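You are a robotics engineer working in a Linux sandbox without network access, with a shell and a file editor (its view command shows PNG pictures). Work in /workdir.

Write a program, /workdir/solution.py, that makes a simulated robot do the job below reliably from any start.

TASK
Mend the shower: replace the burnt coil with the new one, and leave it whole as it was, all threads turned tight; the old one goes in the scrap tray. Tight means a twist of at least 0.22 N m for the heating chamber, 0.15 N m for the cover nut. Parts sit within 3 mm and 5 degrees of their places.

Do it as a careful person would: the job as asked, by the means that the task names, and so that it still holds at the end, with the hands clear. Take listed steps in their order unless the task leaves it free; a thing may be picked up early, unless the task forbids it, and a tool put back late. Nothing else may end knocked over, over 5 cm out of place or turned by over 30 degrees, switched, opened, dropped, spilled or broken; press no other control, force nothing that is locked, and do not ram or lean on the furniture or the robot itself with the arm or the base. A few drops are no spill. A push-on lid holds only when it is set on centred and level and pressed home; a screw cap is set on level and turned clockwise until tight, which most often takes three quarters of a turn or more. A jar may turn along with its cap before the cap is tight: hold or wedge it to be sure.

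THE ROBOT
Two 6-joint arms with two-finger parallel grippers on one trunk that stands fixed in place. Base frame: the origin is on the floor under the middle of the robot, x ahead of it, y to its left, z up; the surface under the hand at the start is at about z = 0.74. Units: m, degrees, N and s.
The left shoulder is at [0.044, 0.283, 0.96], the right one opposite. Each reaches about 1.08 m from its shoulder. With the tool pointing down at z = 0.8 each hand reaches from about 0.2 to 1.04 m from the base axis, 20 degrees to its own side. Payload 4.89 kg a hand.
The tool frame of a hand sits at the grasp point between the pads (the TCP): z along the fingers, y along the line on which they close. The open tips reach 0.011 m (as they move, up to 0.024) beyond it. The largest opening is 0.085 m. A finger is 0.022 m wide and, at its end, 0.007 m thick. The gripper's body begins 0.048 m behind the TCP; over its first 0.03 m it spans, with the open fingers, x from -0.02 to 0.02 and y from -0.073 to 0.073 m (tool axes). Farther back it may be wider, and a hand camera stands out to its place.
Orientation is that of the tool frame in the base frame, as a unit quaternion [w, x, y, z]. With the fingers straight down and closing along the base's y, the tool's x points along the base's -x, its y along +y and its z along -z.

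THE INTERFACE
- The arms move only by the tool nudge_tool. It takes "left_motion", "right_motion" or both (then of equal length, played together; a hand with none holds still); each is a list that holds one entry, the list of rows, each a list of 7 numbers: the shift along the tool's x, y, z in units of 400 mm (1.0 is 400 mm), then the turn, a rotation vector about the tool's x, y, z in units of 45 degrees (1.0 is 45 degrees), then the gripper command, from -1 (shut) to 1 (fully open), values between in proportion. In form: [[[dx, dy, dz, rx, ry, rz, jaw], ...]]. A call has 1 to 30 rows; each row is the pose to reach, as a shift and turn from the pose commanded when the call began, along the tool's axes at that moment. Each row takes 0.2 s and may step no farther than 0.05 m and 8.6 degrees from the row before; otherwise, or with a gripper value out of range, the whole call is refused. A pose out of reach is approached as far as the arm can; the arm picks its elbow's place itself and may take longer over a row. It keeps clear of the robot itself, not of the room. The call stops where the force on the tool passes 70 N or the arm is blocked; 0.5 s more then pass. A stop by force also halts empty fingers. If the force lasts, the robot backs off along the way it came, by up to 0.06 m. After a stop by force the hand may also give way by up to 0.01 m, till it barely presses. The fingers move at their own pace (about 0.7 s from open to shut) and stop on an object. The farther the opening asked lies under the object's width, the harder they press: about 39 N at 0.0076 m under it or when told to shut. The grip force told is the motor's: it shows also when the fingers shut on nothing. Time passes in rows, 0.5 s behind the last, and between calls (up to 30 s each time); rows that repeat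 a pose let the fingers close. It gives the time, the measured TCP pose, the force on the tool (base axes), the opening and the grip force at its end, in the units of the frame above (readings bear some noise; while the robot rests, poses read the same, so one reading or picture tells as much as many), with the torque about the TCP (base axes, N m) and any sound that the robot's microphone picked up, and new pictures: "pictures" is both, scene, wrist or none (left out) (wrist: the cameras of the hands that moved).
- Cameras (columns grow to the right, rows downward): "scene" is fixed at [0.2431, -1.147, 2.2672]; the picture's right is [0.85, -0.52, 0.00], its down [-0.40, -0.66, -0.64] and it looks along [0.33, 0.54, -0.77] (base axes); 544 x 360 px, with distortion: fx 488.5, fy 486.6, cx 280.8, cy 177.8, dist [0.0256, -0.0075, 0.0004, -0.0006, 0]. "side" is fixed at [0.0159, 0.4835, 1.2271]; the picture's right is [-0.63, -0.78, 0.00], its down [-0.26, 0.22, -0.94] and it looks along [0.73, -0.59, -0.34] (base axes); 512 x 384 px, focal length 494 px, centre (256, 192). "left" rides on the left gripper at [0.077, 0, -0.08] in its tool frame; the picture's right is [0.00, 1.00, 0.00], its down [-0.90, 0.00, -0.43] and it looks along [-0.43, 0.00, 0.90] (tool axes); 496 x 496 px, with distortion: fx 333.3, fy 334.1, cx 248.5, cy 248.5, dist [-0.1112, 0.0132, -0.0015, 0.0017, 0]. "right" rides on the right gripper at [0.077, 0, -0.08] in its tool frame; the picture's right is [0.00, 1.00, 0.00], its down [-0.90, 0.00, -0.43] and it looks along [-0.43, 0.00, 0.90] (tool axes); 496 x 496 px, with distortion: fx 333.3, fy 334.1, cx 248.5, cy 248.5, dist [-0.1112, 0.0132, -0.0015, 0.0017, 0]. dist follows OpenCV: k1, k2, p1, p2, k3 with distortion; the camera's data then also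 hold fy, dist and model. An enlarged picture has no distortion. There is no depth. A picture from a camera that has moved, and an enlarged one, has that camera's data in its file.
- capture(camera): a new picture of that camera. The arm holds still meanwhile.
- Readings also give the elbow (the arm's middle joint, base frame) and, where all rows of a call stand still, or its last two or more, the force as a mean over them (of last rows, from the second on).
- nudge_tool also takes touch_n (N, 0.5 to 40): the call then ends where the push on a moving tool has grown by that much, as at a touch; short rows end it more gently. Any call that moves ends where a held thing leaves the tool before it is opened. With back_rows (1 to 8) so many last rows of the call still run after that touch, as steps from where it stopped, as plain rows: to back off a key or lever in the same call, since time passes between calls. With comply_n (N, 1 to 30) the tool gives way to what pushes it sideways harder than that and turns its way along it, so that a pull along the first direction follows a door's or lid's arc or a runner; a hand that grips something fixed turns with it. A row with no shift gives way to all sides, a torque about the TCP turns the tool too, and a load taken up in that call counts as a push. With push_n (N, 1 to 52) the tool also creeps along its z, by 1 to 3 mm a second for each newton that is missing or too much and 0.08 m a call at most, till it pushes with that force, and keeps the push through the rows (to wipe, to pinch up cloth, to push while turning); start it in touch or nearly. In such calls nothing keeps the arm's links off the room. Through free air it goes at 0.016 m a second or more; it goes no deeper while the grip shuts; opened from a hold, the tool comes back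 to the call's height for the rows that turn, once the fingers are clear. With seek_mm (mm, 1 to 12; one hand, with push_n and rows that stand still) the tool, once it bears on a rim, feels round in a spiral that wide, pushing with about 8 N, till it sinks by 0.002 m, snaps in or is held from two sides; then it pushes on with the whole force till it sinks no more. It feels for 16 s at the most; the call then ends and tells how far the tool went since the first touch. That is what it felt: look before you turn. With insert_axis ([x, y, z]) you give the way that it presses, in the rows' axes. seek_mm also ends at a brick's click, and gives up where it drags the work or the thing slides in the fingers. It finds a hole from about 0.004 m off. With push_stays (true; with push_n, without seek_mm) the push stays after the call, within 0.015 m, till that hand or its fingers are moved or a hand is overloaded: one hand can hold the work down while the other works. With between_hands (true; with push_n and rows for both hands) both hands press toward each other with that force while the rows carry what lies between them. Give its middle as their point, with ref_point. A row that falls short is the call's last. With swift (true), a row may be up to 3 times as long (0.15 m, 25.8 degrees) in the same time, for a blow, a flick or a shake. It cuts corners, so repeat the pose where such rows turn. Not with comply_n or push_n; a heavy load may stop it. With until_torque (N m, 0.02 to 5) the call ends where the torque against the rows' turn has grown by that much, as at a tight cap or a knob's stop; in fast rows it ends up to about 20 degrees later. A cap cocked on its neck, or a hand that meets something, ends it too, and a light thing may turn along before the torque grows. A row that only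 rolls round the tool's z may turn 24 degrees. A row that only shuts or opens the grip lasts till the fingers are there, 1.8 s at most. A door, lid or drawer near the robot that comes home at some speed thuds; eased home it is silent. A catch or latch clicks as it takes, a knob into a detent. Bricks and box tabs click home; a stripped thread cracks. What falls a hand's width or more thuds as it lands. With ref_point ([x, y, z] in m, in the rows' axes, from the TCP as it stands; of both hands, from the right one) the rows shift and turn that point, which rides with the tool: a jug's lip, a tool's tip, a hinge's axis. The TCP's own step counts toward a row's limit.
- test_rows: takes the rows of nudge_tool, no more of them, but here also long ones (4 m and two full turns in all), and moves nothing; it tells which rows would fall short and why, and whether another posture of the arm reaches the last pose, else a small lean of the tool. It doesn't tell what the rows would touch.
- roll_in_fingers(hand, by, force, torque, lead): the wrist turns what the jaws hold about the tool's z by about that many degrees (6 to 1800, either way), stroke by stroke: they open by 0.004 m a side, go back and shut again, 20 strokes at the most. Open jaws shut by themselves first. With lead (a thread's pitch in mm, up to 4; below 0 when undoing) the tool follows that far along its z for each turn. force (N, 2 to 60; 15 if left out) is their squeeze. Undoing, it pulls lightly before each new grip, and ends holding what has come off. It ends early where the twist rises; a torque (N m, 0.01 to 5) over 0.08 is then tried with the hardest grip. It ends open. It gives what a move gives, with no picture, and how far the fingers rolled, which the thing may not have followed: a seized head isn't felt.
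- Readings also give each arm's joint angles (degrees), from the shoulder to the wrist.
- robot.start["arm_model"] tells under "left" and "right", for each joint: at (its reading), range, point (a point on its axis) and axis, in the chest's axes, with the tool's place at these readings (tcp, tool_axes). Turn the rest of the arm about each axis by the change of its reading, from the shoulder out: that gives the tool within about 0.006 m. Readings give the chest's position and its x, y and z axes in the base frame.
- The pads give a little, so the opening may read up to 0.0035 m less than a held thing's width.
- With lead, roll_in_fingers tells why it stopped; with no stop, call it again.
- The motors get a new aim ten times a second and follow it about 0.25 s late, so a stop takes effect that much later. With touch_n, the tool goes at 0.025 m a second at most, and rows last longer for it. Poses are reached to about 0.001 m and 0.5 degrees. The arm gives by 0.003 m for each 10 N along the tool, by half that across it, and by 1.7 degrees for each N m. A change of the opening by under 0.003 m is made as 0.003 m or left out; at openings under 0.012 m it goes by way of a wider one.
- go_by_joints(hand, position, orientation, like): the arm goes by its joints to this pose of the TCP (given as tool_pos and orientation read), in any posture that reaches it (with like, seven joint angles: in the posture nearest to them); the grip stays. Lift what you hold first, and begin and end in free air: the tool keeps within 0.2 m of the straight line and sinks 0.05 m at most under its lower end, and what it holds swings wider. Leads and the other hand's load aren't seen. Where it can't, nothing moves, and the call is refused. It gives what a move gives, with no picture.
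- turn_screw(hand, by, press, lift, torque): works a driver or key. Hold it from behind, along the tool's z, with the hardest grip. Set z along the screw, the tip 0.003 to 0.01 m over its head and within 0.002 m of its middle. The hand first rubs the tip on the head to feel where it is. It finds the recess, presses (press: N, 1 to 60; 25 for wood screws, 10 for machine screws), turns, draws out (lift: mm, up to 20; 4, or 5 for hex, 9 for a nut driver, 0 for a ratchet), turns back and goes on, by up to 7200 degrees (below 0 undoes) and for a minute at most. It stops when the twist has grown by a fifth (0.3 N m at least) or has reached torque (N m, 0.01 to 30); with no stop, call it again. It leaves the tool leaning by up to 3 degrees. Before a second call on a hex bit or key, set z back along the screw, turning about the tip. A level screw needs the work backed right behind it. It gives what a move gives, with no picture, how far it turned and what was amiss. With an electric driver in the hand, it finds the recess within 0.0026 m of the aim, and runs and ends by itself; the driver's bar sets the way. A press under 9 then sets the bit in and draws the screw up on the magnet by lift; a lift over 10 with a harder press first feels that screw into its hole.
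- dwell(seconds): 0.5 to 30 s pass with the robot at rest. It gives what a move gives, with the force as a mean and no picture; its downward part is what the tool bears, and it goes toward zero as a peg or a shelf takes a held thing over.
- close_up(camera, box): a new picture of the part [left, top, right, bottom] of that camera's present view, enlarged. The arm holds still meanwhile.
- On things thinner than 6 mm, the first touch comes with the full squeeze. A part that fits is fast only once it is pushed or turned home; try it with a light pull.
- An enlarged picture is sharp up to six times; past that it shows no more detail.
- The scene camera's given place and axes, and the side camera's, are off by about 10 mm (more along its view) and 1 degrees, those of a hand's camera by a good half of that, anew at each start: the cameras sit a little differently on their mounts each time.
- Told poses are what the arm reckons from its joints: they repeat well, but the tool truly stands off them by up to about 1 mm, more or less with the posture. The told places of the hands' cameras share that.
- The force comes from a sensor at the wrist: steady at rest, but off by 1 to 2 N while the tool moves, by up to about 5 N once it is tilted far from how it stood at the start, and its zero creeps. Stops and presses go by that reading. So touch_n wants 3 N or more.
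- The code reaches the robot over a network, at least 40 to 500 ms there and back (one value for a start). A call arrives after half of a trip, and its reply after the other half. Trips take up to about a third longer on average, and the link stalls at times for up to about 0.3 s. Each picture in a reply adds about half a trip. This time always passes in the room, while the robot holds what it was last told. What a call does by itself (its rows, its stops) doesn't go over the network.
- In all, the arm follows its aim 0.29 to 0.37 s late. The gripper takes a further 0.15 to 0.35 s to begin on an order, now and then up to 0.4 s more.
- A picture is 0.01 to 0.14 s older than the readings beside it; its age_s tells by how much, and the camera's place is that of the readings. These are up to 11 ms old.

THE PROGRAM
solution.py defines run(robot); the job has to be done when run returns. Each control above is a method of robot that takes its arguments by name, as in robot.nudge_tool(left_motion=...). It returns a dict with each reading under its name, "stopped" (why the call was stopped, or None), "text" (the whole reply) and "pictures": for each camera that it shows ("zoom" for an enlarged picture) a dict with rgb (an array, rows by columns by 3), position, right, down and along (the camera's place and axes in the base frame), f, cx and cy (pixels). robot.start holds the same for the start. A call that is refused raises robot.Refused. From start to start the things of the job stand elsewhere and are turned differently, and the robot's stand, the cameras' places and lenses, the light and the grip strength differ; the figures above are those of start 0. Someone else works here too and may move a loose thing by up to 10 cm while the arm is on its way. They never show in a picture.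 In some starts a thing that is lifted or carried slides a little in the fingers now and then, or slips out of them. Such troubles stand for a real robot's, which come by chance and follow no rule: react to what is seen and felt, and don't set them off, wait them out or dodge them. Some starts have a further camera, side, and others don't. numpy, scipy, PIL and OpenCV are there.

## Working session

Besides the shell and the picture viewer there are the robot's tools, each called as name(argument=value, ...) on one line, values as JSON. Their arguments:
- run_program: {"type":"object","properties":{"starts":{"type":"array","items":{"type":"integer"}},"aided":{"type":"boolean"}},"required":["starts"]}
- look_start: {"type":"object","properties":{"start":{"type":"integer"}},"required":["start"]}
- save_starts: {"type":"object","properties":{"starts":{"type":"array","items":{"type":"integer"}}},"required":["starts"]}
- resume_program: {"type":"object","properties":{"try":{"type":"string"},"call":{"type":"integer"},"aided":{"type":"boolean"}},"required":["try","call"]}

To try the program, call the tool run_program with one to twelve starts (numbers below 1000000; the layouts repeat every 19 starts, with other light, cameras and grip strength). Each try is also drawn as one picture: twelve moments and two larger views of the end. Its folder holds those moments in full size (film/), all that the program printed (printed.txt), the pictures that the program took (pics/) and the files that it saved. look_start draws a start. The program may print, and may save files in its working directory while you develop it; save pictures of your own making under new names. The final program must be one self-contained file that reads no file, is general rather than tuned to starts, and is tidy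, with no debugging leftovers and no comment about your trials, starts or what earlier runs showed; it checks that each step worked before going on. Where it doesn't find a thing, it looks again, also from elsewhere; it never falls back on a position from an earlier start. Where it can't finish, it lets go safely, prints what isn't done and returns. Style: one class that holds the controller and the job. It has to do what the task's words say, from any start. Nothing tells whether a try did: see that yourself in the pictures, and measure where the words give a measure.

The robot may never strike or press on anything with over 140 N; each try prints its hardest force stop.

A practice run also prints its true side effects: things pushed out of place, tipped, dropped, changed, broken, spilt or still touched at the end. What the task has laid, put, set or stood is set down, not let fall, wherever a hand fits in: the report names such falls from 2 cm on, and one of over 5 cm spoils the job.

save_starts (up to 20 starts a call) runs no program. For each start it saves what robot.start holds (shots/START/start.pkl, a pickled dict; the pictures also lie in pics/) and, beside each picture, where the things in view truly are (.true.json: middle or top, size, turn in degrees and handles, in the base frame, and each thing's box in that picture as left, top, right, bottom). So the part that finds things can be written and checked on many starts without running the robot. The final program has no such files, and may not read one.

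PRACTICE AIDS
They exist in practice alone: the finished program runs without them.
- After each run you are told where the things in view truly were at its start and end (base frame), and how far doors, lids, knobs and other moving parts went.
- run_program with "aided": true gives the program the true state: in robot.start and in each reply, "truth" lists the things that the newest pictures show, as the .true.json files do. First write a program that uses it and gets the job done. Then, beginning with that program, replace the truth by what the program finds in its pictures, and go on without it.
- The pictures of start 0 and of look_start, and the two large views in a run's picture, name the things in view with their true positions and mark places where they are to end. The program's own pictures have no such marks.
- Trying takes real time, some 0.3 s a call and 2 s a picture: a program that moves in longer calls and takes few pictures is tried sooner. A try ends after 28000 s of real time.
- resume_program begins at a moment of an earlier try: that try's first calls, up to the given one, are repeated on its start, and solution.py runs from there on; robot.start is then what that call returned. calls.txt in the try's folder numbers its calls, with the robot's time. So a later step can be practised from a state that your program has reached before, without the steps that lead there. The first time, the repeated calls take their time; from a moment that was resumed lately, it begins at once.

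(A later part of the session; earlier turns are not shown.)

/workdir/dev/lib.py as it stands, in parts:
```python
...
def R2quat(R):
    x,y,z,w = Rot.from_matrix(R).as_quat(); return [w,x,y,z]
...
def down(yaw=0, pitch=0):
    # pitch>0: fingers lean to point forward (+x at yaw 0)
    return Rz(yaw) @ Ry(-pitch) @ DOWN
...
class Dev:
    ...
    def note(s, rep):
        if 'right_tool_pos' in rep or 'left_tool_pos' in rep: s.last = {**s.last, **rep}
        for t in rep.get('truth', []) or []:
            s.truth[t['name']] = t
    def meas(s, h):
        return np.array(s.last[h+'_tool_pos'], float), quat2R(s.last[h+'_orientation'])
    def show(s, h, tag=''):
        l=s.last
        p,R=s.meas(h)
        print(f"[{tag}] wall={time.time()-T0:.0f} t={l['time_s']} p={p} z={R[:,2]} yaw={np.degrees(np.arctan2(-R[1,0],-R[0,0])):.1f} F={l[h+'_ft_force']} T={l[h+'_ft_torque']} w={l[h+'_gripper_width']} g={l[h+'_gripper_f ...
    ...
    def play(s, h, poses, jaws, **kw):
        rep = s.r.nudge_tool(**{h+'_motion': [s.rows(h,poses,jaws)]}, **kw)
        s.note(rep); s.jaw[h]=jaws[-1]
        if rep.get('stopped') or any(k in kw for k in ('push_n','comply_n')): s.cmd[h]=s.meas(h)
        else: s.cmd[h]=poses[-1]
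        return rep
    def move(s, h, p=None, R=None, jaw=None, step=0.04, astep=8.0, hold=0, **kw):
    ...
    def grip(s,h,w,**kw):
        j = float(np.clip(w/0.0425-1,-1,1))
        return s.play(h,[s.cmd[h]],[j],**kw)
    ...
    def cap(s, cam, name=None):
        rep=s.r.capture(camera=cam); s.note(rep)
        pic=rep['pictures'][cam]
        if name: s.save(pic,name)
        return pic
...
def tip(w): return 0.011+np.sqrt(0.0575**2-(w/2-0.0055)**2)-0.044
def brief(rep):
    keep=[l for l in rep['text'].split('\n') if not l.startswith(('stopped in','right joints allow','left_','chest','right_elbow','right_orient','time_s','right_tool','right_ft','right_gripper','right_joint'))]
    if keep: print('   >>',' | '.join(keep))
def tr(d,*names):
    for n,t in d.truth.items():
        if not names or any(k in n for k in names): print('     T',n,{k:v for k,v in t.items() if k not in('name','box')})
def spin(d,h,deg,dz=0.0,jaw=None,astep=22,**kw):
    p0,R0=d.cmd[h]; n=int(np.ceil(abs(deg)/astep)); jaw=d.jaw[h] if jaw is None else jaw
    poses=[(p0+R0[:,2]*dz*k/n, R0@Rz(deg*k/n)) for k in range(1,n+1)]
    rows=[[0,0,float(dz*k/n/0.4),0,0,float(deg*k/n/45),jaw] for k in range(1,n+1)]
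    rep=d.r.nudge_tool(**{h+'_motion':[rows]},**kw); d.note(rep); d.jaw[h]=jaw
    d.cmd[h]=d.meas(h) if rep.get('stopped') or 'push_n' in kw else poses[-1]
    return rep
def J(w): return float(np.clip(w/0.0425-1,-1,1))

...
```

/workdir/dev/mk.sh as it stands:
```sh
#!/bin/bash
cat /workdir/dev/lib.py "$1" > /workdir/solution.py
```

```bash
cd /workdir; cut -c1-200 runs/011_start0/printed.txt | sed -e 's/wall=[0-9]* //' -e "s/'size[^]]*\], //" | head -60; grep -n "" runs/011_start0/calls.txt | tail -56 | head -20 | cut -c1-100
```

```text
     T new coil {'centre': [0.76, -0.1, 0.834], 'yaw': -169.0, 'tilt': 0, 'foot_top_z': [0.808, 0.859]}
     T heating chamber {'centre': [0.681, 0.081, 0.794], 'yaw': 15.0, 'tilt': 0, 'foot_top_z': [0.74, 0.848]}
[] t=344.3 p=[0.6818 0.082  0.8924] z=[-0.0129 -0.0038 -0.9999] yaw=159.8 F=[0.0, -0.5, -0.4] T=[0.08, -0.01, 0.01] w=0.0752 g=0.1 j6=-130.6 stop=None
[grip] t=348.4 p=[0.6804 0.0815 0.7992] z=[-0.0113 -0.0061 -0.9999] yaw=159.8 F=[0.5, 0.1, 4.9] T=[-0.27, -0.08, 0.04] w=0.0521 g=39.1 j6=-130.5 stop=None
     T scale sieve {'centre': [0.683, 0.081, 0.967], 'yaw': 15.0, 'tilt': 1, 'foot_top_z': [0.961, 0.973]}
     T heating chamber {'centre': [0.683, 0.081, 0.957], 'yaw': 15.0, 'tilt': 1, 'foot_top_z': [0.902, 1.011]}
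[] t=352.2 p=[ 0.7609 -0.0988  0.9612] z=[-0.0181 -0.0004 -0.9998] yaw=169.6 F=[0.7, -0.5, -0.3] T=[0.05, 0.1, 0.0] w=0.0521 g=38.9 j6=-155.1 stop=None
[near] t=355.8 p=[ 0.76   -0.0994  0.8918] z=[-0.0161 -0.0005 -0.9999] yaw=169.4 F=[0.4, -0.3, -0.6] T=[0.04, 0.06, 0.01] w=0.0521 g=38.3 j6=-155.0 stop=None
     T heating chamber {'centre': [0.761, -0.1, 0.887], 'yaw': 24.0, 'tilt': 1, 'foot_top_z': [0.832, 0.941]}
[touch] t=358.4 p=[ 0.7596 -0.0999  0.8796] z=[-0.0181 -0.0003 -0.9998] yaw=169.4 F=[-1.1, -0.1, 1.2] T=[-0.06, -0.05, 0.0] w=0.0521 g=38.3 j6=-155.0 stop=stopped in row 9 (right hand): the fo
-0.0009280300403442521
     T heating chamber {'centre': [0.76, -0.1, 0.874], 'yaw': 25.0, 'tilt': 0, 'foot_top_z': [0.82, 0.928]}
[turn] t=360.2 p=[ 0.7596 -0.0999  0.8791] z=[-0.0087  0.0085 -0.9999] yaw=109.8 F=[-0.2, 0.0, 3.6] T=[0.13, -0.06, 0.06] w=0.0521 g=38.6 j6=-95.5 stop=None
-0.0014
[turn] t=361.8 p=[ 0.7593 -0.0998  0.8788] z=[-0.0062  0.0038 -1.    ] yaw=49.8 F=[-0.7, -0.8, 4.4] T=[0.06, -0.24, 0.05] w=0.0521 g=38.0 j6=-35.3 stop=None
-0.0017
[turn] t=363.4 p=[ 0.7594 -0.1     0.8784] z=[-0.0056  0.0045 -1.    ] yaw=-10.3 F=[-1.2, 0.0, 4.6] T=[-0.03, -0.29, 0.05] w=0.0521 g=38.3 j6=24.7 stop=None
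-0.0021
[turn] t=365.0 p=[ 0.7595 -0.1     0.878 ] z=[ 0.0007  0.0044 -1.    ] yaw=-70.3 F=[-4.3, -1.2, 3.6] T=[0.22, -0.74, 0.05] w=0.0521 g=38.2 j6=84.8 stop=None
-0.0025
[turn] t=366.6 p=[ 0.7594 -0.0999  0.8776] z=[-0.0037 -0.0062 -1.    ] yaw=-129.9 F=[-3.0, -2.2, 4.8] T=[-0.05, -0.28, 0.06] w=0.0521 g=38.2 j6=144.7 stop=None
-0.0029
     T heating chamber {'centre': [0.76, -0.1, 0.872], 'yaw': 85.0, 'tilt': 0, 'foot_top_z': [0.818, 0.926]}
[regrip] t=374.4 p=[ 0.7587 -0.0996  0.8789] z=[-0.0165 -0.0046 -0.9999] yaw=170.1 F=[-6.3, -2.6, 6.6] T=[0.0, 0.12, 0.04] w=0.0527 g=38.3 j6=-155.5 stop=None
[turn] t=376.1 p=[ 0.7591 -0.0992  0.8785] z=[-0.011   0.0052 -0.9999] yaw=110.3 F=[-4.4, 0.3, 4.0] T=[0.12, -0.12, 0.05] w=0.0527 g=38.4 j6=-95.9 stop=None
-0.002
[turn] t=377.7 p=[ 0.7599 -0.0993  0.8781] z=[-0.0126 -0.0015 -0.9999] yaw=50.4 F=[0.1, 0.1, 3.7] T=[0.15, 0.02, 0.05] w=0.0527 g=38.4 j6=-35.9 stop=None
-0.0024
[turn] t=379.3 p=[ 0.7601 -0.1001  0.8775] z=[-0.0115  0.007  -0.9999] yaw=-9.6 F=[-1.7, -1.0, 3.4] T=[0.28, 0.01, 0.05] w=0.0527 g=39.4 j6=23.9 stop=None
-0.003
[turn] t=380.9 p=[ 0.7596 -0.1004  0.8769] z=[-0.0049  0.0034 -1.    ] yaw=-69.6 F=[-3.6, -2.5, 4.4] T=[-0.03, -0.09, 0.06] w=0.0527 g=38.5 j6=84.2 stop=None
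-0.0036
[turn] t=382.5 p=[ 0.7591 -0.1002  0.8765] z=[-0.0109 -0.0051 -0.9999] yaw=-129.6 F=[-4.0, -2.8, 5.0] T=[-0.08, -0.17, 0.06] w=0.0525 g=39.1 j6=144.2 stop=None
-0.004
     T heating chamber {'centre': [0.76, -0.1, 0.871], 'yaw': -1.0, 'tilt': 0, 'foot_top_z': [0.817, 0.925]}
[regrip] t=390.4 p=[ 0.7591 -0.0997  0.8783] z=[-0.0076  0.0047 -1.    ] yaw=170.0 F=[-3.8, 0.1, 8.2] T=[0.12, 0.07, 0.05] w=0.0527 g=38.4 j6=-155.6 stop=None
[turn] t=392.0 p=[ 0.7593 -0.0993  0.8779] z=[-0.0026  0.0067 -1.    ] yaw=110.4 F=[-3.8, -0.2, 3.0] T=[0.33, -0.17, 0.05] w=0.0527 g=38.3 j6=-95.9 stop=None
-0.0026
[turn] t=393.6 p=[ 0.7598 -0.0992  0.8775] z=[-0.0018 -0.0008 -1.    ] yaw=50.2 F=[-2.5, -0.4, 4.3] T=[-0.01, -0.41, 0.07] w=0.0527 g=38.6 j6=-35.6 stop=None
-0.003
[turn] t=395.2 p=[ 0.7598 -0.1     0.877 ] z=[-0.0043 -0.0036 -1.    ] yaw=-9.8 F=[-1.7, -1.0, 4.0] T=[-0.02, -0.33, 0.06] w=0.0527 g=38.2 j6=24.2 stop=None
-0.0035
[turn] t=396.9 p=[ 0.7595 -0.1004  0.8766] z=[-0.0056 -0.001  -1.    ] yaw=-69.6 F=[-5.5, -3.1, 7.3] T=[-0.06, -0.01, 0.07] w=0.0527 g=38.4 j6=84.2 stop=None
-0.0039
[turn] t=398.5 p=[ 0.759  -0.1001  0.8763] z=[-0.0053  0.0019 -1.    ] yaw=-129.6 F=[-1.5, -3.3, 2.0] T=[0.1, -0.18, 0.05] w=0.0527 g=38.6 j6=144.1 stop=None
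-0.0042
     T heating chamber {'centre': [0.76, -0.1, 0.871], 'yaw': -37.0, 'tilt': 0, 'foot_top_z': [0.817, 0.925]}
[regrip] t=406.2 p=[ 0.7593 -0.0998  0.8784] z=[-0.012   0.001  -0.9999] yaw=170.0 F=[-2.9, -1.8, 7.6] T=[0.25, -0.04, 0.06] w=0.0527 g=38.4 j6=-155.5 stop=None
[turn] t=407.8 p=[ 0.7594 -0.0996  0.8779] z=[-0.0033  0.0023 -1.    ] yaw=110.4 F=[-1.7, -1.3, 3.0] T=[0.28, -0.32, 0.07] w=0.0527 g=38.5 j6=-95.9 stop=None
-0.0026
[turn] t=409.4 p=[ 0.7596 -0.0995  0.8774] z=[-0.0054 -0.0026 -1.    ] yaw=50.4 F=[-0.3, 0.3, 4.2] T=[-0.15, -0.09, 0.03] w=0.0527 g=38.8 j6=-35.8 stop=None
-0.0031
[turn] t=411.0 p=[ 0.7598 -0.0998  0.877 ] z=[-0.0118  0.003  -0.9999] yaw=-9.5 F=[-1.6, -0.7, 3.9] T=[0.13, -0.11, 0.05] w=0.0527 g=38.1 j6=23.9 stop=None
-0.0035
[turn] t=412.7 p=[ 0.7595 -0.1002  0.8765] z=[-0.0049  0.0034 -1.    ] yaw=-69.6 F=[-2.5, 0.1, 4.3] T=[-0.04, -0.37, 0.05] w=0.0527 g=38.3 j6=84.0 stop=None
-0.004
[turn] t=414.4 p=[ 0.7593 -0.1     0.8761] z=[-0.0072 -0.0034 -1.    ] yaw=-129.4 F=[-3.4, -2.0, 4.1] T=[-0.18, -0.18, 0.06] w=0.0527 g=38.6 j6=144.1 stop=None
-0.0044
     T heating chamber {'centre': [0.76, -0.1, 0.871], 'yaw': -65.0, 'tilt': 0, 'foot_top_z': [0.817, 0.925]}
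[regrip] t=422.1 p=[ 0.7588 -0.0998  0.8777] z=[-0.0118  0.003  -0.9999] yaw=169.9 F=[-7.1, -2.8, 9.0] T=[0.14, 0.14, 0.03] w=0.0527 g=38.5 j6=-155.5 stop=None
213:213 332.2 s nudge_tool
214:214 333.6 s nudge_tool
215:215 335.9 s nudge_tool
216:216 337.1 s nudge_tool
217:217 339.1 s nudge_tool
218:218 339.2 s capture
219:219 344.3 s nudge_tool
220:220 346.1 s nudge_tool
221:221 348.4 s nudge_tool
222:222 350.2 s nudge_tool
223:223 350.4 s capture
224:224 352.2 s nudge_tool
225:225 355.8 s nudge_tool
226:226 356.0 s capture
227:227 358.4 s nudge_tool
228:228 358.5 s capture
229:229 360.2 s nudge_tool
230:230 361.8 s nudge_tool
231:231 363.4 s nudge_tool
232:232 365.0 s nudge_tool
```

```bash
cd /workdir; cat > dev/e11.py <<'EOF'
def run(robot):
    d=Dev(robot); h='right'
    S=np.array([0.7593,-0.0999])
    def absgo(p,R,tag):
        t=d.last['time_s']
        rep=robot.go_by_joints(hand=h,position=[float(x) for x in p],orientation=[float(x) for x in R2quat(R)],like=list(d.last[h+'_joint angles'])); d.note(rep); d.cmd[h]=(np.array(p,float),R)
        d.show(h,tag); print('   dt',round(d.last['time_s']-t,2),'err',(d.meas(h)[0]-p)*1000, Rot.from_matrix(R.T@d.meas(h)[1]).as_rotvec(degrees=True)); brief(rep)
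    rep=robot.test_rows(right_motion=[[[0,0,0,0,0,0,0.5],[0,0,-0.05,0,0,0,0.5]]]); print(rep)
    C=np.array([0.6803,0.081])
    absgo([0.68,0.0,0.93],down(0),'abs')
    absgo([0.681,0.0,0.93],down(0),'abs')
    absgo([0.6815,0.0,0.93],down(0),'abs')
    absgo([0.682,0.0,0.93],down(0),'abs')
    absgo([*C,0.90],down(160),'abs')
    d.move(h,[*C,0.785+tip(0.053)],step=0.02,jaw=J(0.075)); d.grip(h,0); d.show(h,'grip')
    d.move(h,[*C,0.97]); d.cap(h); tr(d,'chamber','sieve')
    d.move(h,[*S,0.97],down(170)); d.show(h)
    z0=0.860+tip(0.053)
    d.move(h,[*S,z0+0.02],step=0.01,touch_n=5); d.show(h,'near'); d.cap(h); tr(d,'chamber')
    d.move(h,[*S,z0-0.004],step=0.002,touch_n=5); d.show(h,'touch'); print(d.meas(h)[0][2]-z0); d.cap(h); tr(d,'chamber')
    z=d.meas(h)[0][2]
    d.move(h,[*S,z-0.001],down(170))
    for s in range(4):
        rep=spin(d,h,300,0.0025*300/360,astep=12,until_torque=0.12); d.show(h,'turn'); print(round(d.meas(h)[0][2]-z0,4)); brief(rep)
        d.cap(h); tr(d,'chamber')
        if rep['stopped']: print(rep['text']); break
        d.grip(h,0.066); spin(d,h,-300); d.grip(h,0); d.show(h,'regrip')
    for k in range(14):
        rep=spin(d,h,4,astep=4); d.show(h,'4'); brief(rep)
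        if d.last['right_ft_torque'][2]>0.5: break
    d.grip(h,0.07); d.cap(h); tr(d,'chamber','sieve')
    p,R=d.cmd[h]
    d.move(h,p+[0,0,0.09])
EOF
dev/mk.sh dev/e11.py; grep -h -A12 "\[grip\]" runs/004_start0/printed.txt runs/005_start0/printed.txt | cut -c1-200 | head -40
```

```text
[grip] t=9.6 p=[ 0.7593 -0.0999  0.9389] z=[-0.0052  0.0022 -1.    ] yaw=-134.9 F=[-2.3, 1.9, 0.7] T=[0.06, 0.13, 0.01] w=0.0315 g=38.5 j6=149.4 stop=None
[45] t=11.0 p=[ 0.7592 -0.0999  0.939 ] z=[-0.0028  0.     -1.    ] yaw=-90.1 F=[-1.9, 2.5, 0.1] T=[0.04, 0.18, -0.04] w=0.0315 g=38.5 j6=104.6 stop=None
[270] t=14.0 p=[ 0.7594 -0.0999  0.9402] z=[-0.0008 -0.0018 -1.    ] yaw=135.0 F=[-1.6, 3.1, -0.1] T=[0.09, -0.12, -0.02] w=0.0315 g=38.6 j6=-120.4 stop=None
   >> right joints allow a turn about the tool's z of: [290.0, -50.0]
[pull] t=15.6 p=[ 0.7595 -0.0999  0.9402] z=[-0.0026 -0.0011 -1.    ] yaw=135.1 F=[-3.0, 1.4, -3.7] T=[0.07, -0.13, 0.0] w=0.0315 g=39.1 j6=-120.5 stop=None
   >> right_mean force: [-2.75, 1.51, -3.92] | right joints allow a turn about the tool's z of: [290.0, -50.0]
     T cover nut {'centre': [0.76, -0.1, 0.922], 'size': [0.032, 0.032, 0.02], 'yaw': -180.0, 'tilt': 0, 'foot_top_z': [0.912, 0.932]}
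[grip] t=23.9 p=[ 0.7592 -0.1003  0.9403] z=[-0.0018 -0.0008 -1.    ] yaw=-135.2 F=[-2.0, 1.5, 1.6] T=[0.08, 0.07, 0.01] w=0.0315 g=38.3 j6=149.7 stop=None
[45] t=25.3 p=[ 0.7595 -0.1003  0.9405] z=[-0.0028  0.     -1.    ] yaw=-90.3 F=[-2.5, 1.0, 0.3] T=[0.04, 0.01, -0.04] w=0.0315 g=38.8 j6=104.8 stop=None
[270] t=28.3 p=[ 0.7592 -0.0998  0.9412] z=[-0.0029  0.0034 -1.    ] yaw=134.6 F=[-0.8, 3.7, 0.4] T=[0.05, 0.16, -0.03] w=0.0315 g=39.0 j6=-120.1 stop=None
   >> right joints allow a turn about the tool's z of: [290.0, -50.0]
[pull] t=29.9 p=[ 0.7593 -0.0997  0.9412] z=[-0.0026 -0.0011 -1.    ] yaw=134.8 F=[-4.5, 2.8, -0.7] T=[0.01, 0.12, -0.02] w=0.0315 g=39.4 j6=-120.2 stop=None
   >> right_mean force: [-4.27, 2.89, -0.73] | right joints allow a turn about the tool's z of: [290.0, -50.0]
     T cover nut {'centre': [0.76, -0.1, 0.923], 'size': [0.032, 0.032, 0.02], 'yaw': 90.0, 'tilt': 0, 'foot_top_z': [0.913, 0.933]}
[up] t=31.6 p=[ 0.7591 -0.0998  0.9469] z=[-0.0115 -0.0017 -0.9999] yaw=134.8 F=[7.5, 6.3, -43.8] T=[0.19, -0.1, -0.01] w=0.0319 g=38.8 j6=-120.2 stop=None
     T spray cover {'centre': [0.76, -0.1, 0.859], 'size': [0.13, 0.127, 0.088], 'yaw': -90.0, 'tilt': 0, 'foot_top_z': [0.816, 0.903]}
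     T rubber washer {'centre': [0.76, -0.1, 0.907], 'size': [0.035, 0.035, 0.008], 'yaw': -90.0, 'tilt': 0, 'foot_top_z': [0.903, 0.911]}
     T new coil {'centre': [0.783, -0.381, 0.753], 'size': [0.027, 0.027, 0.051], 'yaw': -135.0, 'tilt': 90, 'foot_top_z': [0.74, 0.767]}
     T cover nut {'centre': [0.76, -0.1, 0.923], 'size': [0.032, 0.032, 0.02], 'yaw': 90.0, 'tilt': 0, 'foot_top_z': [0.913, 0.933]}
     T shower scrap {'top': [0.72, 0.23, 0.744], 'size': [0.124, 0.094], 'yaw': -90.0}
--
[grip] wall=11 t=8.8 p=[ 0.7592 -0.1001  0.9387] z=[-0.0052  0.0022 -1.    ] yaw=-135.0 F=[-1.1, 1.9, 0.8] T=[0.02, 0.14, 0.0] w=0.0315 g=38.9 j6=149.5 stop=None
[300] wall=27 t=12.4 p=[ 0.7593 -0.0998  0.9398] z=[-0.0042 -0.0015 -1.    ] yaw=165.2 F=[-2.5, 0.9, 0.4] T=[-0.01, 0.03, -0.01] w=0.0315 g=38.5 j6=-150.7 stop=None
   >> right joints allow a turn about the tool's z of: [320.0, -20.0]
[pull] wall=34 t=14.0 p=[ 0.7593 -0.0998  0.9398] z=[-0.0042 -0.0015 -1.    ] yaw=165.5 F=[-0.2, 0.4, -1.0] T=[0.0, 0.11, 0.0] w=0.0315 g=38.8 j6=-150.9 stop=stopped in row 4 (right hand): the force o
   >> right joints allow a turn about the tool's z of: [320.0, -20.0] | stopped in row 4 (right hand): the force on the tool changed by as much as was asked; the commanded pose now lies on the row's l
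     T cover nut {'centre': [0.76, -0.1, 0.922], 'size': [0.032, 0.032, 0.02], 'yaw': -149.0, 'tilt': 0, 'foot_top_z': [0.912, 0.932]}
[grip] wall=44 t=21.0 p=[ 0.7596 -0.0997  0.94  ] z=[ 0.0029  0.0034 -1.    ] yaw=-135.5 F=[-1.0, 1.8, 0.7] T=[0.03, 0.15, 0.02] w=0.0313 g=38.8 j6=150.0 stop=None
[300] wall=61 t=24.6 p=[ 0.7593 -0.0999  0.9409] z=[ 0.004  -0.0005 -1.    ] yaw=164.5 F=[1.2, 1.9, 0.6] T=[-0.24, 0.26, -0.03] w=0.0313 g=38.7 j6=-149.9 stop=None
   >> right joints allow a turn about the tool's z of: [320.0, -20.0]
[pull] wall=67 t=26.1 p=[ 0.7594 -0.0998  0.9409] z=[ 0.004  -0.0005 -1.    ] yaw=164.5 F=[0.3, 0.5, -1.4] T=[-0.06, 0.16, 0.0] w=0.0313 g=38.6 j6=-149.9 stop=stopped in row 4 (right hand): the force 
   >> right joints allow a turn about the tool's z of: [320.0, -20.0] | stopped in row 4 (right hand): the force on the tool changed by as much as was asked; the commanded pose now lies on the row's l
     T cover nut {'centre': [0.76, -0.1, 0.923], 'size': [0.032, 0.032, 0.02], 'yaw': 150.0, 'tilt': 0, 'foot_top_z': [0.913, 0.933]}
[grip] wall=79 t=33.1 p=[ 0.7595 -0.0999  0.9414] z=[-0.0015  0.0037 -1.    ] yaw=-135.0 F=[-1.3, 2.1, 0.5] T=[0.06, 0.15, 0.0] w=0.0315 g=38.8 j6=149.5 stop=None
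[300] wall=95 t=36.7 p=[ 0.7595 -0.0999  0.9424] z=[-0.006   0.0008 -1.    ] yaw=164.9 F=[-3.8, 0.8, 2.7] T=[0.04, 0.0, -0.03] w=0.0315 g=38.4 j6=-150.4 stop=None
   >> right joints allow a turn about the tool's z of: [320.0, -20.0]
[pull] wall=101 t=38.3 p=[ 0.7594 -0.0999  0.9424] z=[-0.004   0.0005 -1.    ] yaw=164.9 F=[-1.0, 0.1, -0.5] T=[0.03, -0.02, -0.01] w=0.0315 g=39.0 j6=-150.5 stop=stopped in row 5 (right hand): the fo
   >> right joints allow a turn about the tool's z of: [320.0, -20.0] | stopped in row 5 (right hand): the force on the tool changed by as much as was asked; the commanded pose now lies on the row's l
     T cover nut {'centre': [0.76, -0.1, 0.924], 'size': [0.032, 0.032, 0.02], 'yaw': 89.0, 'tilt': 0, 'foot_top_z': [0.914, 0.934]}
[grip] wall=111 t=45.1 p=[ 0.7595 -0.1     0.9418] z=[ 0.0055  0.0023 -1.    ] yaw=-134.8 F=[-0.9, 2.8, 0.0] T=[0.1, 0.01, -0.02] w=0.0315 g=38.6 j6=149.4 stop=None
```

resume_program(try="011_start0", call=217, aided=true)

```text
start 0: the program ran to its end; ended at 404 s after 36 calls; force stops 0; side effects: none; picture: runs/012_start0/film.png
truly, at the start (base frame, m): spray cover middle [0.76, -0.1, 0.859], turned -90.0 degrees; rubber washer middle [0.76, -0.1, 0.907], turned -90.0 degrees; new coil middle [0.783, -0.381, 0.753], turned -135.0 degrees; cover nut middle [0.76, -0.1, 0.921], turned -90.0 degrees; shower scrap top [0.72, 0.23, 0.744], turned -90.0 degrees
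truly, at the end (base frame, m): scale sieve middle [0.76, -0.1, 0.879], turned 24.0 degrees; spray cover middle [0.561, -0.2, 0.784], turned -90.0 degrees; rubber washer middle [0.601, -0.03, 0.744], turned -90.0 degrees; new coil middle [0.76, -0.1, 0.834], turned -169.0 degrees; heating chamber middle [0.76, -0.1, 0.869], turned 24.0 degrees; cover nut middle [0.601, 0.051, 0.75], turned -15.0 degrees; burnt coil middle [0.703, 0.21, 0.769], turned -90.0 degrees; shower scrap top [0.72, 0.23, 0.744], turned -90.0 degrees; scrap tray middle [0.72, 0.23, 0.751], turned -90.0 degrees; leaflet middle [0.982, -0.412, 0.873], turned -82.0 degrees
0.7596 -0.1001  0.8803] z=[-0.0042 -0.0016 -1.    ] yaw=169.9 F=[1.0, -0.1, -0.5] T=[0.04, 0.12, 0.01] w=0.0527 g=38.8 j6=-155.4 stop=None
[turn] wall=88 t=395.4 p=[ 0.7592 -0.1003  0.8796] z=[-0.0028  0.0006 -1.    ] yaw=66.7 F=[-0.4, -0.8, -0.3] T=[0.1, -0.02, -0.2] w=0.0527 g=38.8 j6=-52.3 stop=stopped in row 11 (right hand): the torque grew by the amount asked; t
-0.0009
     T heating chamber {'centre': [0.76, -0.1, 0.869], 'size': [0.053, 0.053, 0.108], 'yaw': 42.0, 'tilt': 0, 'foot_top_z': [0.815, 0.923]}
time_s: 395.4
left_tool_pos: [0.5531, 0.2264, 1.1913]
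left_orientation: [-0.001, 0.0, 1.0, 0.001]
left_ft_force: [0.1, -0.2, 0.3]
left_ft_torque: [0.01, 0.05, 0.0]
left_gripper_width: 0.0853
left_gripper_force: 0.0
left_joint angles: [6.8, 3.2, 0.0, 79.6, 82.7, 90.1, 6.8]
left_elbow: [0.0831, 0.41, 1.384]
right_tool_pos: [0.7592, -0.1003, 0.8796]
right_orientation: [-0.001, -0.55, 0.835, 0.001]
right_ft_force: [-0.4, -0.8, -0.3]
right_ft_torque: [0.1, -0.02, -0.2]
right_gripper_width: 0.0527
right_gripper_force: 38.8
right_joint angles: [14.5, 43.7, 0.0, 68.1, 111.7, 89.9, -52.3]
right_elbow: [0.342, -0.34, 1.267]
right joints allow a turn about the tool's z of: [230.0, -120.0]
chest position: [-0.0001, 0.0, 0.9599]
chest axes: [[1.0, 0.0, 0.0], [0.0, 1.0, 0.0], [0.0, 0.0, 1.0]]
stopped in row 11 (right hand): the torque grew by the amount asked; the commanded pose is now the measured one
[4] wall=90 t=396.6 p=[ 0.7592 -0.1003  0.8796] z=[-0.0011  0.0017 -1.    ] yaw=64.8 F=[-0.5, 0.2, 0.1] T=[-0.06, -0.08, 0.27] w=0.0527 g=38.6 j6=-50.2 stop=None
[4] wall=92 t=397.6 p=[ 0.7592 -0.1003  0.8795] z=[-0.0027  0.0007 -1.    ] yaw=60.8 F=[0.4, 0.3, 0.4] T=[-0.07, 0.03, 0.32] w=0.0527 g=38.5 j6=-46.3 stop=None
[4] wall=93 t=398.6 p=[ 0.7592 -0.1003  0.8795] z=[-0.0027  0.0008 -1.    ] yaw=57.2 F=[1.3, -0.4, -0.3] T=[0.02, 0.15, 0.37] w=0.0527 g=39.0 j6=-42.6 stop=None
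[4] wall=95 t=399.7 p=[ 0.7592 -0.1003  0.8795] z=[-0.0009  0.0018 -1.    ] yaw=53.1 F=[0.4, -0.3, 0.2] T=[0.01, 0.03, 0.42] w=0.0527 g=38.7 j6=-38.6 stop=None
[4] wall=96 t=400.7 p=[ 0.7591 -0.1     0.8792] z=[-0.0008  0.0018 -1.    ] yaw=49.2 F=[0.4, -0.3, -0.8] T=[0.01, 0.03, 0.61] w=0.0527 g=38.2 j6=-34.7 stop=None
     T scale sieve {'centre': [0.76, -0.1, 0.879], 'size': [0.044, 0.044, 0.012], 'yaw': 24.0, 'tilt': 0, 'foot_top_z': [0.873, 0.885]}
     T heating chamber {'centre': [0.76, -0.1, 0.869], 'size': [0.053, 0.053, 0.108], 'yaw': 24.0, 'tilt': 0, 'foot_top_z': [0.815, 0.923]}
```

```bash
cd /workdir; cut -c1-420 runs/012_start0/printed.txt | sed -e 's/wall=[0-9]* //' -e "s/'size[^]]*\], //" | head -34; tail -22 runs/012_start0/calls.txt | tr '\n' ';'
```

```text
{'stopped': None, 'text': 'every row is in reach', 'every row is in reach': '', 'truth': [{'name': 'scale sieve', 'centre': [0.681, 0.081, 0.804], 'yaw': 15.0, 'tilt': 0, 'foot_top_z': [0.798, 0.81]}, {'name': 'spray cover', 'centre': [0.561, -0.2, 0.784], 'size': [0.13, 0.127, 0.088], 'yaw': -90.0, 'tilt': 0, 'foot_top_z': [0.74, 0.827]}, {'name': 'rubber washer', 'centre': [0.601, -0.
[abs] t=340.3 p=[ 0.6804 -0.      0.9294] z=[ 0.  0. -1.] yaw=-0.3 F=[-0.1, -0.1, 0.2] T=[0.03, -0.01, 0.0] w=0.0752 g=0.0 j6=24.0 stop=None
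   dt 1.2 err [ 0.4 -0.  -0.6] [0.     0.     0.3438]
[abs] t=341.3 p=[0.6805 0.0001 0.9295] z=[ 0.  0. -1.] yaw=-0.3 F=[0.0, -0.1, 0.1] T=[0.03, 0.0, 0.01] w=0.0752 g=0.0 j6=24.0 stop=None
   dt 1.0 err [-0.5  0.1 -0.5] [0.     0.     0.3438]
[abs] t=342.3 p=[0.6819 0.0002 0.9296] z=[ 0.  0. -1.] yaw=-0.3 F=[0.1, 0.0, -0.4] T=[0.0, 0.01, 0.01] w=0.0752 g=0.2 j6=24.0 stop=None
   dt 1.0 err [ 0.4  0.2 -0.4] [0.     0.     0.3438]
[abs] t=343.3 p=[0.6818 0.0002 0.9296] z=[ 0.  0. -1.] yaw=-0.3 F=[0.0, 0.3, -0.4] T=[-0.05, -0.01, 0.02] w=0.0752 g=0.1 j6=24.0 stop=None
   dt 1.0 err [-0.2  0.2 -0.4] [0.     0.     0.3438]
[abs] t=347.3 p=[0.6803 0.0804 0.8996] z=[-0.0036  0.0027 -1.    ] yaw=160.0 F=[-0.2, 0.3, 0.6] T=[-0.03, -0.04, 0.01] w=0.0752 g=0.0 j6=-130.9 stop=None
   dt 4.0 err [ 0.  -0.6 -0.4] [ 0.073  -0.2455  0.0359]
[grip] t=351.4 p=[0.6804 0.0809 0.8055] z=[-0.0039  0.0007 -1.    ] yaw=160.0 F=[0.5, -0.1, 0.4] T=[0.02, 0.04, 0.01] w=0.0521 g=39.0 j6=-130.8 stop=None
     T scale sieve {'centre': [0.681, 0.081, 0.969], 'yaw': 15.0, 'tilt': 0, 'foot_top_z': [0.963, 0.975]}
     T heating chamber {'centre': [0.681, 0.081, 0.959], 'yaw': 15.0, 'tilt': 0, 'foot_top_z': [0.905, 1.013]}
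[] t=355.3 p=[ 0.7594 -0.1003  0.9699] z=[ 0.002  -0.0002 -1.    ] yaw=170.1 F=[0.1, -0.1, -0.4] T=[0.01, -0.01, 0.02] w=0.0521 g=39.2 j6=-155.5 stop=None
[near] t=358.9 p=[ 0.7594 -0.1     0.9008] z=[ 0.0022  0.0018 -1.    ] yaw=170.1 F=[0.7, -0.4, -0.1] T=[0.07, 0.09, 0.01] w=0.0521 g=38.7 j6=-155.5 stop=None
     T heating chamber {'centre': [0.76, -0.1, 0.889], 'yaw': 25.0, 'tilt': 0, 'foot_top_z': [0.835, 0.944]}
[touch] t=362.0 p=[ 0.7591 -0.0996  0.8853] z=[ 0.002  -0.0002 -1.    ] yaw=170.1 F=[0.8, -0.2, 1.2] T=[0.02, 0.11, 0.03] w=0.0521 g=38.2 j6=-155.5 stop=stopped in row 11 (right hand): the force on the tool changed by as mu
0.004771969959655675
     T heating chamber {'centre': [0.76, -0.1, 0.874], 'yaw': 25.0, 'tilt': 0, 'foot_top_z': [0.82, 0.928]}
[turn] t=369.4 p=[ 0.7593 -0.1     0.8833] z=[-0.0035  0.0028 -1.    ] yaw=-130.3 F=[0.5, 0.3, 3.4] T=[-0.06, -0.03, 0.05] w=0.0521 g=38.4 j6=144.8 stop=None
0.0028
     T heating chamber {'centre': [0.76, -0.1, 0.872], 'yaw': 84.0, 'tilt': 0, 'foot_top_z': [0.818, 0.926]}
[regrip] t=376.9 p=[ 0.759  -0.1     0.8828] z=[-0.0024 -0.0038 -1.    ] yaw=169.7 F=[0.4, -0.4, 0.0] T=[0.05, 0.05, 0.0] w=0.0527 g=38.8 j6=-155.1 stop=None
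[turn] t=385.1 p=[ 0.7594 -0.1002  0.8805] z=[ 0.0008 -0.0018 -1.    ] yaw=-130.2 F=[1.3, -0.1, 0.7] T=[0.01, 0.13, 0.07] w=0.0527 g=38.8 j6=144.8 stop=None
-0.0
     T heating chamber {'centre': [0.76, -0.1, 0.87], 'yaw': 144.0, 'tilt': 0, 'foot_top_z': [0.816, 0.924]}
[regrip] t=392.7 p=[ 0.7596 -0.1001  0.8803] z=[-0.0042 -0.0016 -1.    ] yaw=169.9 F=[1.0, -0.1, -0.5] T=[0.04, 0.12, 0.01] w=0.0527 g=38.8 j6=-155.4 stop=None
[turn] t=395.4 p=[ 0.7592 -0.1003  0.8796] z=[-0.0028  0.0006 -1.    ] yaw=66.7 F=[-0.4, -0.8, -0.3] T=[0.1, -0.02, -0.2] w=0.0527 g=38.8 j6=-52.3 stop=stopped in row 11 (right hand): the torque grew by the amount asked; t
-0.0009
     T heating chamber {'centre': [0.76, -0.1, 0.869], 'yaw': 42.0, 'tilt': 0, 'foot_top_z': [0.815, 0.923]}
time_s: 395.4
left_tool_pos: [0.5531, 0.2264, 1.1913]
left_orientation: [-0.001, 0.0, 1.0, 0.001]
232 362.2 s capture;233 363.2 s nudge_tool;234 369.4 s nudge_tool;235 369.6 s capture;236 371.2 s nudge_tool;237 374.9 s nudge_tool;238 376.9 s nudge_tool;239 385.1 s nudge_tool;240 385.3 s capture;241 386.8 s nudge_tool;242 390.4 s nudge_tool;243 392.7 s nudge_tool;244 395.4 s nudge_tool;245 395.6 s capture;246 396.6 s nudge_tool;247 397.6 s nudge_tool;248 398.6 s nudge_tool;249 399.7 s nudge_tool;250 400.7 s nudge_tool;251 402.1 s nudge_tool;252 402.2 s capture;253 403.7 s nudge_tool;
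```

```bash
cd /workdir; cat >> dev/lib.py <<'EOF'
def absgo(d,p,R,h='right'):
    rep=d.r.go_by_joints(hand=h,position=[float(x) for x in p],orientation=[float(x) for x in R2quat(R)],like=list(d.last[h+'_joint angles'])); d.note(rep); d.cmd[h]=(np.array(p,float),R)
    return rep
def line(d,tag,ref,h='right'):
    l=d.last; p,R=d.meas(h)
    print(tag,'t',l['time_s'],'d',np.round((p-ref)*1000,1),'F',l[h+'_ft_force'],'T',l[h+'_ft_torque'],'w',l[h+'_gripper_width'],'STOP' if l.get('stopped') else '',[x for x in l['text'].split('\n') if 'heard' in x])
EOF
cat > dev/e12.py <<'EOF'
def tol(d,S,zseat,zhigh,name,offs,R):
    h='right'
    for o in offs:
        P=np.array([S[0]+o[0]/1000,S[1]+o[1]/1000])
        absgo(d,[*P,zhigh],R)
        d.move(h,[*P,zseat-0.004],step=0.003,touch_n=5); line(d,f'{name} {o}',np.array([*S,zseat]))
        p=d.meas(h)[0]
        if p[2]>zseat+0.003:
            d.move(h,p-[0,0,0.003],hold=1); line(d,f'    push',np.array([*S,zseat]))
            p=d.meas(h)[0]
        d.cmd[h]=d.meas(h) if d.last['stopped'] else d.cmd[h]
        d.move(h,[*d.cmd[h][0][:2],zhigh],step=0.01)
def run(robot):
    d=Dev(robot); h='right'
    S=np.array([0.7593,-0.0999])
    R=down(0)
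    absgo(d,[0.66,-0.15,0.98],R)
    absgo(d,[0.5603,-0.2,0.88],R); d.cap(h); tr(d,'cover')
    zs=0.891+tip(0.04)
    d.move(h,[0.5603,-0.2,zs-0.076],step=0.02,jaw=J(0.06)); d.grip(h,0); d.show(h,'grip')
    d.move(h,[0.5603,-0.2,zs+0.125]); absgo(d,[*S,zs+0.125],R); d.cap(h,'c_over'); tr(d,'spray')
    d.move(h,[*S,zs+0.045],step=0.01,touch_n=6); line(d,'pre',np.array([*S,zs]))
    tol(d,S,zs,zs+0.04,'cover',[(0,0),(1,0),(0,2),(-3,0),(0,-4.5),(0,0)],R)
    absgo(d,[*S,zs+0.04],R); d.move(h,[*S,zs-0.004],step=0.003,touch_n=5); line(d,'final',np.array([*S,zs]))
    d.grip(h,0.055); absgo(d,[*S,0.98],R); d.cap(h); tr(d,'spray')
    absgo(d,[0.6003,-0.03,0.85],R); d.cap(h); tr(d,'washer')
    zs=0.9045+tip(0.035)
    d.move(h,[0.6003,-0.03,zs-0.163],step=0.02); d.grip(h,0.031); d.show(h,'grip')
    d.move(h,[0.6003,-0.03,zs+0.05]); absgo(d,[*S,zs+0.05],R); d.cap(h,'w_over'); tr(d,'washer')
    tol(d,S,zs,zs+0.026,'washer',[(0,0),(1,0),(0,2),(-3,0)],R)
    absgo(d,[*S,zs+0.026],R); d.cap(h); tr(d,'washer')
EOF
dev/mk.sh dev/e12.py
```

```text
(no output)
```

resume_program(try="012_start0", call=253, aided=true)

```text
start 0: the program ran to its end; ended at 491 s after 59 calls; force stops 0; side effects: shower seal is still touched; picture: runs/013_start0/film.png
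truly, at the start (base frame, m): spray cover middle [0.76, -0.1, 0.859], turned -90.0 degrees; rubber washer middle [0.76, -0.1, 0.907], turned -90.0 degrees; new coil middle [0.783, -0.381, 0.753], turned -135.0 degrees; cover nut middle [0.76, -0.1, 0.921], turned -90.0 degrees; shower scrap top [0.72, 0.23, 0.744], turned -90.0 degrees
truly, at the end (base frame, m): scale sieve middle [0.76, -0.1, 0.879], turned 24.0 degrees; spray cover middle [0.76, -0.1, 0.859], turned -90.0 degrees; rubber washer middle [0.76, -0.1, 0.933], turned -90.0 degrees; new coil middle [0.76, -0.1, 0.834], turned -169.0 degrees; heating chamber middle [0.76, -0.1, 0.869], turned 24.0 degrees; cover nut middle [0.601, 0.051, 0.75], turned -15.0 degrees; burnt coil middle [0.703, 0.21, 0.769], turned -90.0 degrees; shower scrap top [0.72, 0.23, 0.744], turned -90.0 degrees; scrap tray middle [0.72, 0.23, 0.751], turned -90.0 degrees; leaflet middle [0.982, -0.412, 0.873], turned -82.0 degrees
re': [0.76, -0.1, 0.986], 'size': [0.13, 0.127, 0.088], 'yaw': -90.0, 'tilt': 0, 'foot_top_z': [0.942, 1.029]}
pre t 418.6 d [ 0.4  0.2 44.8] F [1.0, 0.3, -0.7] T [-0.03, 0.13, 0.03] w 0.0399  []
cover (0, 0) t 423.6 d [ 0.1 -0.2 -0.8] F [0.7, 0.2, 0.8] T [-0.02, 0.06, 0.01] w 0.0399 STOP []
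cover (1, 0) t 430.4 d [ 1.  -0.5 -0.9] F [0.7, 1.4, 0.6] T [-0.18, 0.06, 0.01] w 0.0399 STOP []
cover (0, 2) t 434.8 d [ 0.2  1.1 34.2] F [-0.7, -1.6, -1.1] T [0.03, 0.03, 0.0] w 0.0399 STOP []
    push t 436.0 d [ 0.   1.3 32.6] F [-0.5, -3.9, 0.1] T [-0.05, 0.0, 0.0] w 0.0399  []
cover (-3, 0) t 439.6 d [-1.9  0.1 35.1] F [1.5, 0.1, 0.4] T [0.0, 0.03, 0.01] w 0.0399 STOP []
    push t 440.8 d [-2.2  0.1 35.2] F [4.6, 0.7, 4.1] T [0.07, -0.09, 0.0] w 0.0399  []
cover (0, -4.5) t 444.2 d [ 0.4 -4.3 37.3] F [0.0, 0.1, 0.5] T [-0.01, -0.01, 0.0] w 0.0399 STOP []
    push t 445.4 d [ 0.5 -4.3 37.3] F [-0.7, -0.4, 5.3] T [0.03, 0.03, 0.01] w 0.0399  []
cover (0, 0) t 451.4 d [-0.6 -0.2 -0.7] F [0.4, -0.3, 1.5] T [0.07, 0.03, 0.01] w 0.0399 STOP []
final t 458.2 d [-0.1  0.2 -0.9] F [0.5, -0.2, 0.0] T [0.06, 0.01, 0.02] w 0.0399 STOP []
     T spray cover {'centre': [0.76, -0.1, 0.859], 'size': [0.13, 0.127, 0.088], 'yaw': -90.0, 'tilt': 0, 'foot_top_z': [0.816, 0.903]}
     T rubber washer {'centre': [0.601, -0.03, 0.744], 'size': [0.035, 0.035, 0.008], 'yaw': -90.0, 'tilt': 0, 'foot_top_z': [0.74, 0.748]}
[grip] wall=182 t=466.1 p=[ 0.6005 -0.0303  0.765 ] z=[ 0.  0. -1.] yaw=-0.0 F=[0.7, 0.9, 0.0] T=[-0.1, 0.1, 0.02] w=0.0336 g=8.4 j6=24.2 stop=None
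     T rubber washer {'centre': [0.76, -0.101, 0.956], 'size': [0.035, 0.035, 0.008], 'yaw': -90.0, 'tilt': 0, 'foot_top_z': [0.952, 0.96]}
washer (0, 0) t 474.1 d [0.2 0.2 0.1] F [0.7, 0.0, 0.4] T [0.01, 0.07, 0.03] w 0.0349 STOP []
washer (1, 0) t 478.2 d [ 1.2 -0.2 18.2] F [-0.1, 0.0, 0.0] T [-0.01, 0.04, 0.02] w 0.0349 STOP []
    push t 479.4 d [ 1.  -0.2 14.7] F [0.7, 0.3, 0.0] T [-0.03, 0.1, 0.02] w 0.0349  []
washer (0, 2) t 483.2 d [ 0.1  1.8 19.1] F [0.6, 0.0, -0.1] T [-0.05, 0.05, 0.02] w 0.0349 STOP []
    push t 484.4 d [ 0.1  1.8 19. ] F [-0.1, -0.3, 5.0] T [-0.07, 0.07, 0.01] w 0.0349  []
washer (-3, 0) t 488.0 d [-3.4  0.1 19.9] F [0.5, 0.5, 0.9] T [-0.08, 0.07, 0.01] w 0.0349 STOP []
    push t 489.2 d [-3.4  0.2 19.7] F [-0.2, 0.3, 6.0] T [-0.1, 0.08, 0.01] w 0.0349  []
     T rubber washer {'centre': [0.76, -0.1, 0.933], 'size': [0.035, 0.035, 0.008], 'yaw': -90.0, 'tilt': 2, 'foot_top_z': [0.929, 0.938]}
```

```bash
cd /workdir; tail -3 runs/013_start0/calls.txt; cat > dev/e13.py <<'EOF'
def tol(d,S,zseat,zhigh,name,offs,R):
    h='right'
    for o in offs:
        P=np.array([S[0]+o[0]/1000,S[1]+o[1]/1000])
        absgo(d,[*P,zhigh],R)
        d.move(h,[*P,zseat-0.004],step=0.003,touch_n=5); line(d,f'{name} {o}',np.array([*S,zseat]))
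        p=d.meas(h)[0]
        if p[2]>zseat+0.001:
            d.move(h,p-[0,0,0.003],hold=1); line(d,f'    push',np.array([*S,zseat]))
            p=d.meas(h)[0]
        d.cmd[h]=d.meas(h) if d.last['stopped'] else d.cmd[h]
        d.move(h,[*d.cmd[h][0][:2],zhigh],step=0.01)
def run(robot):
    d=Dev(robot); h='right'
    S=np.array([0.7593,-0.0999])
    R=down(0)
    zs=0.9045+tip(0.035)
    d.jaw[h]=J(0.031)
    for w in (0.029,0.026):
        d.grip(h,w); d.show(h,'grip')
    d.cap(h,'w_sq')
    P=S+[0.002,-0.002]
    absgo(d,[*P,zs+0.026],R)
    d.move(h,[*P,zs-0.004],step=0.003,touch_n=4); line(d,'touch',np.array([*S,zs]))
    rep=d.play(h,[d.cmd[h]]*3,[d.jaw[h]]*3,push_n=5,seek_mm=5); line(d,'seek',np.array([*S,zs])); brief(rep)
    d.cap(h); tr(d,'washer')
    p=d.meas(h)[0]
    d.move(h,[p[0],p[1],zs-0.004],step=0.003,touch_n=5); line(d,'touch',np.array([*S,zs]))
    d.grip(h,0.05); d.move(h,[p[0],p[1],0.98]); d.cap(h,'w_on'); tr(d,'washer')
    N=np.array([0.6003,0.051])
    R=down(160)
    absgo(d,[*N,0.85],R)
    zs=0.915+tip(0.032)
    d.move(h,[*N,zs-0.171],step=0.02); d.grip(h,0); d.show(h,'grip')
    d.move(h,[*N,zs+0.04]); absgo(d,[*S,zs+0.04],R); d.cap(h,'n_over'); tr(d,'nut')
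    tol(d,S,zs+0.008,zs+0.018,'nut',[(0,0),(1,0),(0,2),(-3,0),(0,-4)],R)
    absgo(d,[*S,zs+0.018],R); d.move(h,[*S,zs],step=0.003,touch_n=5); line(d,'final',np.array([*S,zs]))
    d.move(h,d.cmd[h][0]-[0,0,0.001])
    for s in range(9):
        rep=spin(d,h,300,0.00125*300/360,astep=20 if s<6 else 12,until_torque=0.08); line(d,'turn',np.array([*S,zs]))
        d.cap(h); t=d.truth['cover nut']; print(t['centre'],t['yaw'])
        if rep['stopped']: break
        d.grip(h,0.042); spin(d,h,-300); d.grip(h,0)
    for k in range(14):
        rep=spin(d,h,5,astep=5); print(d.last['right_ft_torque'][2],end=' '); 
        if d.last['right_ft_torque'][2]>0.33: break
    d.grip(h,0.05); d.cap(h); tr(d,'nut')
    p,R=d.cmd[h]
    d.move(h,p+[0,0,0.06])
EOF
dev/mk.sh dev/e13.py
```

```text
310 490.2 s nudge_tool
311 491.2 s go_by_joints
312 491.3 s capture
```

resume_program(try="013_start0", call=311, aided=true)

```text
start 0: the program ran to its end; ended at 646 s after 84 calls; force stops 0; side effects: none; picture: runs/014_start0/film.png
truly, at the start (base frame, m): spray cover middle [0.76, -0.1, 0.859], turned -90.0 degrees; rubber washer middle [0.76, -0.1, 0.907], turned -90.0 degrees; new coil middle [0.783, -0.381, 0.753], turned -135.0 degrees; cover nut middle [0.76, -0.1, 0.921], turned -90.0 degrees; shower scrap top [0.72, 0.23, 0.744], turned -90.0 degrees
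truly, at the end (base frame, m): scale sieve middle [0.76, -0.1, 0.879], turned 24.0 degrees; spray cover middle [0.76, -0.1, 0.859], turned -90.0 degrees; rubber washer middle [0.76, -0.1, 0.907], turned -90.0 degrees; heating chamber middle [0.76, -0.1, 0.869], turned 24.0 degrees; cover nut middle [0.76, -0.1, 0.921], turned -28.0 degrees; burnt coil middle [0.703, 0.21, 0.769], turned -90.0 degrees; shower scrap top [0.72, 0.23, 0.744], turned -90.0 degrees; scrap tray middle [0.72, 0.23, 0.751], turned -90.0 degrees; leaflet middle [0.982, -0.412, 0.873], turned -82.0 degrees
'size': [0.035, 0.035, 0.008], 'yaw': -90.0, 'tilt': 0, 'foot_top_z': [0.903, 0.911]}
touch t 505.9 d [-0.1  0.  -0.1] F [0.4, -0.8, 1.1] T [0.14, -0.01, 0.01] w 0.0349 STOP []
     T rubber washer {'centre': [0.76, -0.1, 0.907], 'size': [0.035, 0.035, 0.008], 'yaw': -90.0, 'tilt': 0, 'foot_top_z': [0.903, 0.911]}
[grip] wall=142 t=516.8 p=[0.6002 0.0507 0.7676] z=[-0.0063 -0.0009 -1.    ] yaw=159.9 F=[0.7, 0.5, 0.1] T=[-0.08, 0.09, 0.01] w=0.0315 g=38.6 j6=-129.6 stop=None
     T cover nut {'centre': [0.76, -0.1, 0.961], 'size': [0.032, 0.032, 0.02], 'yaw': -15.0, 'tilt': 0, 'foot_top_z': [0.951, 0.971]}
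nut (0, 0) t 523.4 d [ 0.5 -0.2 -0.6] F [0.6, 0.7, 0.2] T [-0.12, 0.09, 0.01] w 0.0315 STOP []
nut (1, 0) t 527.4 d [ 0.6 -0.1 -0.6] F [-0.1, 0.4, 0.2] T [-0.07, 0.04, 0.02] w 0.0315 STOP []
nut (0, 2) t 531.4 d [0.1 1.3 3.2] F [0.3, -0.4, -0.5] T [-0.11, -0.01, 0.02] w 0.0315 STOP []
    push t 532.6 d [0.1 1.3 3.2] F [-0.6, -0.6, 3.9] T [-0.13, 0.0, 0.03] w 0.0315  []
nut (-3, 0) t 536.3 d [-2.5  0.1  4. ] F [-0.3, 0.2, 0.6] T [-0.03, -0.03, 0.01] w 0.0315 STOP []
    push t 537.5 d [-2.6  0.1  4. ] F [-0.7, 0.1, 5.3] T [-0.05, 0.0, 0.02] w 0.0315  []
nut (0, -4) t 541.2 d [ 0.1 -3.7  3.9] F [0.3, 0.0, 0.5] T [-0.01, 0.03, 0.02] w 0.0315 STOP []
    push t 542.4 d [ 0.  -3.7  3.9] F [-0.6, -0.3, 5.1] T [-0.01, 0.04, 0.01] w 0.0315  []
final t 546.3 d [0.4 0.  7.6] F [0.0, 0.5, 0.0] T [-0.12, -0.01, -0.02] w 0.0315 STOP []
turn t 552.8 d [0.4 0.4 6.4] F [0.3, 0.0, 3.0] T [0.04, -0.07, 0.03] w 0.0315  []
[0.76, -0.1, 0.927] 46.0
turn t 564.8 d [0.1 0.  5. ] F [0.1, -0.3, -0.7] T [0.02, 0.0, 0.03] w 0.0315  []
[0.76, -0.1, 0.926] 106.0
turn t 576.7 d [ 0.  -0.1  3.5] F [0.7, 0.7, 0.0] T [-0.09, 0.1, 0.02] w 0.0315  []
[0.76, -0.1, 0.925] 167.0
turn t 589.6 d [ 0.  -0.3  2.9] F [0.3, 0.4, 0.1] T [0.1, 0.15, 0.03] w 0.0315  []
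[0.76, -0.1, 0.924] -133.0
turn t 602.2 d [-0.1 -0.1  1.9] F [-1.1, -0.1, -0.8] T [0.03, -0.11, 0.02] w 0.0315  []
[0.76, -0.1, 0.923] -73.0
turn t 613.4 d [-0.2  0.   1. ] F [0.3, 0.7, 2.2] T [-0.04, 0.02, 0.01] w 0.0315  []
[0.76, -0.1, 0.922] -13.0
turn t 628.0 d [ 0.   0.  -0.5] F [0.7, 0.9, -0.3] T [-0.04, 0.17, 0.03] w 0.0315  []
[0.76, -0.1, 0.921] 48.0
turn t 637.1 d [-0.1  0.3 -0.2] F [-0.2, 0.9, 0.9] T [-0.12, -0.09, -0.09] w 0.0315 STOP []
[0.76, -0.1, 0.921] -6.0
0.13 0.2 0.26 0.21 0.32 0.41      T cover nut {'centre': [0.76, -0.1, 0.921], 'size': [0.032, 0.032, 0.02], 'yaw': -28.0, 'tilt': 0, 'foot_top_z': [0.911, 0.931]}
```

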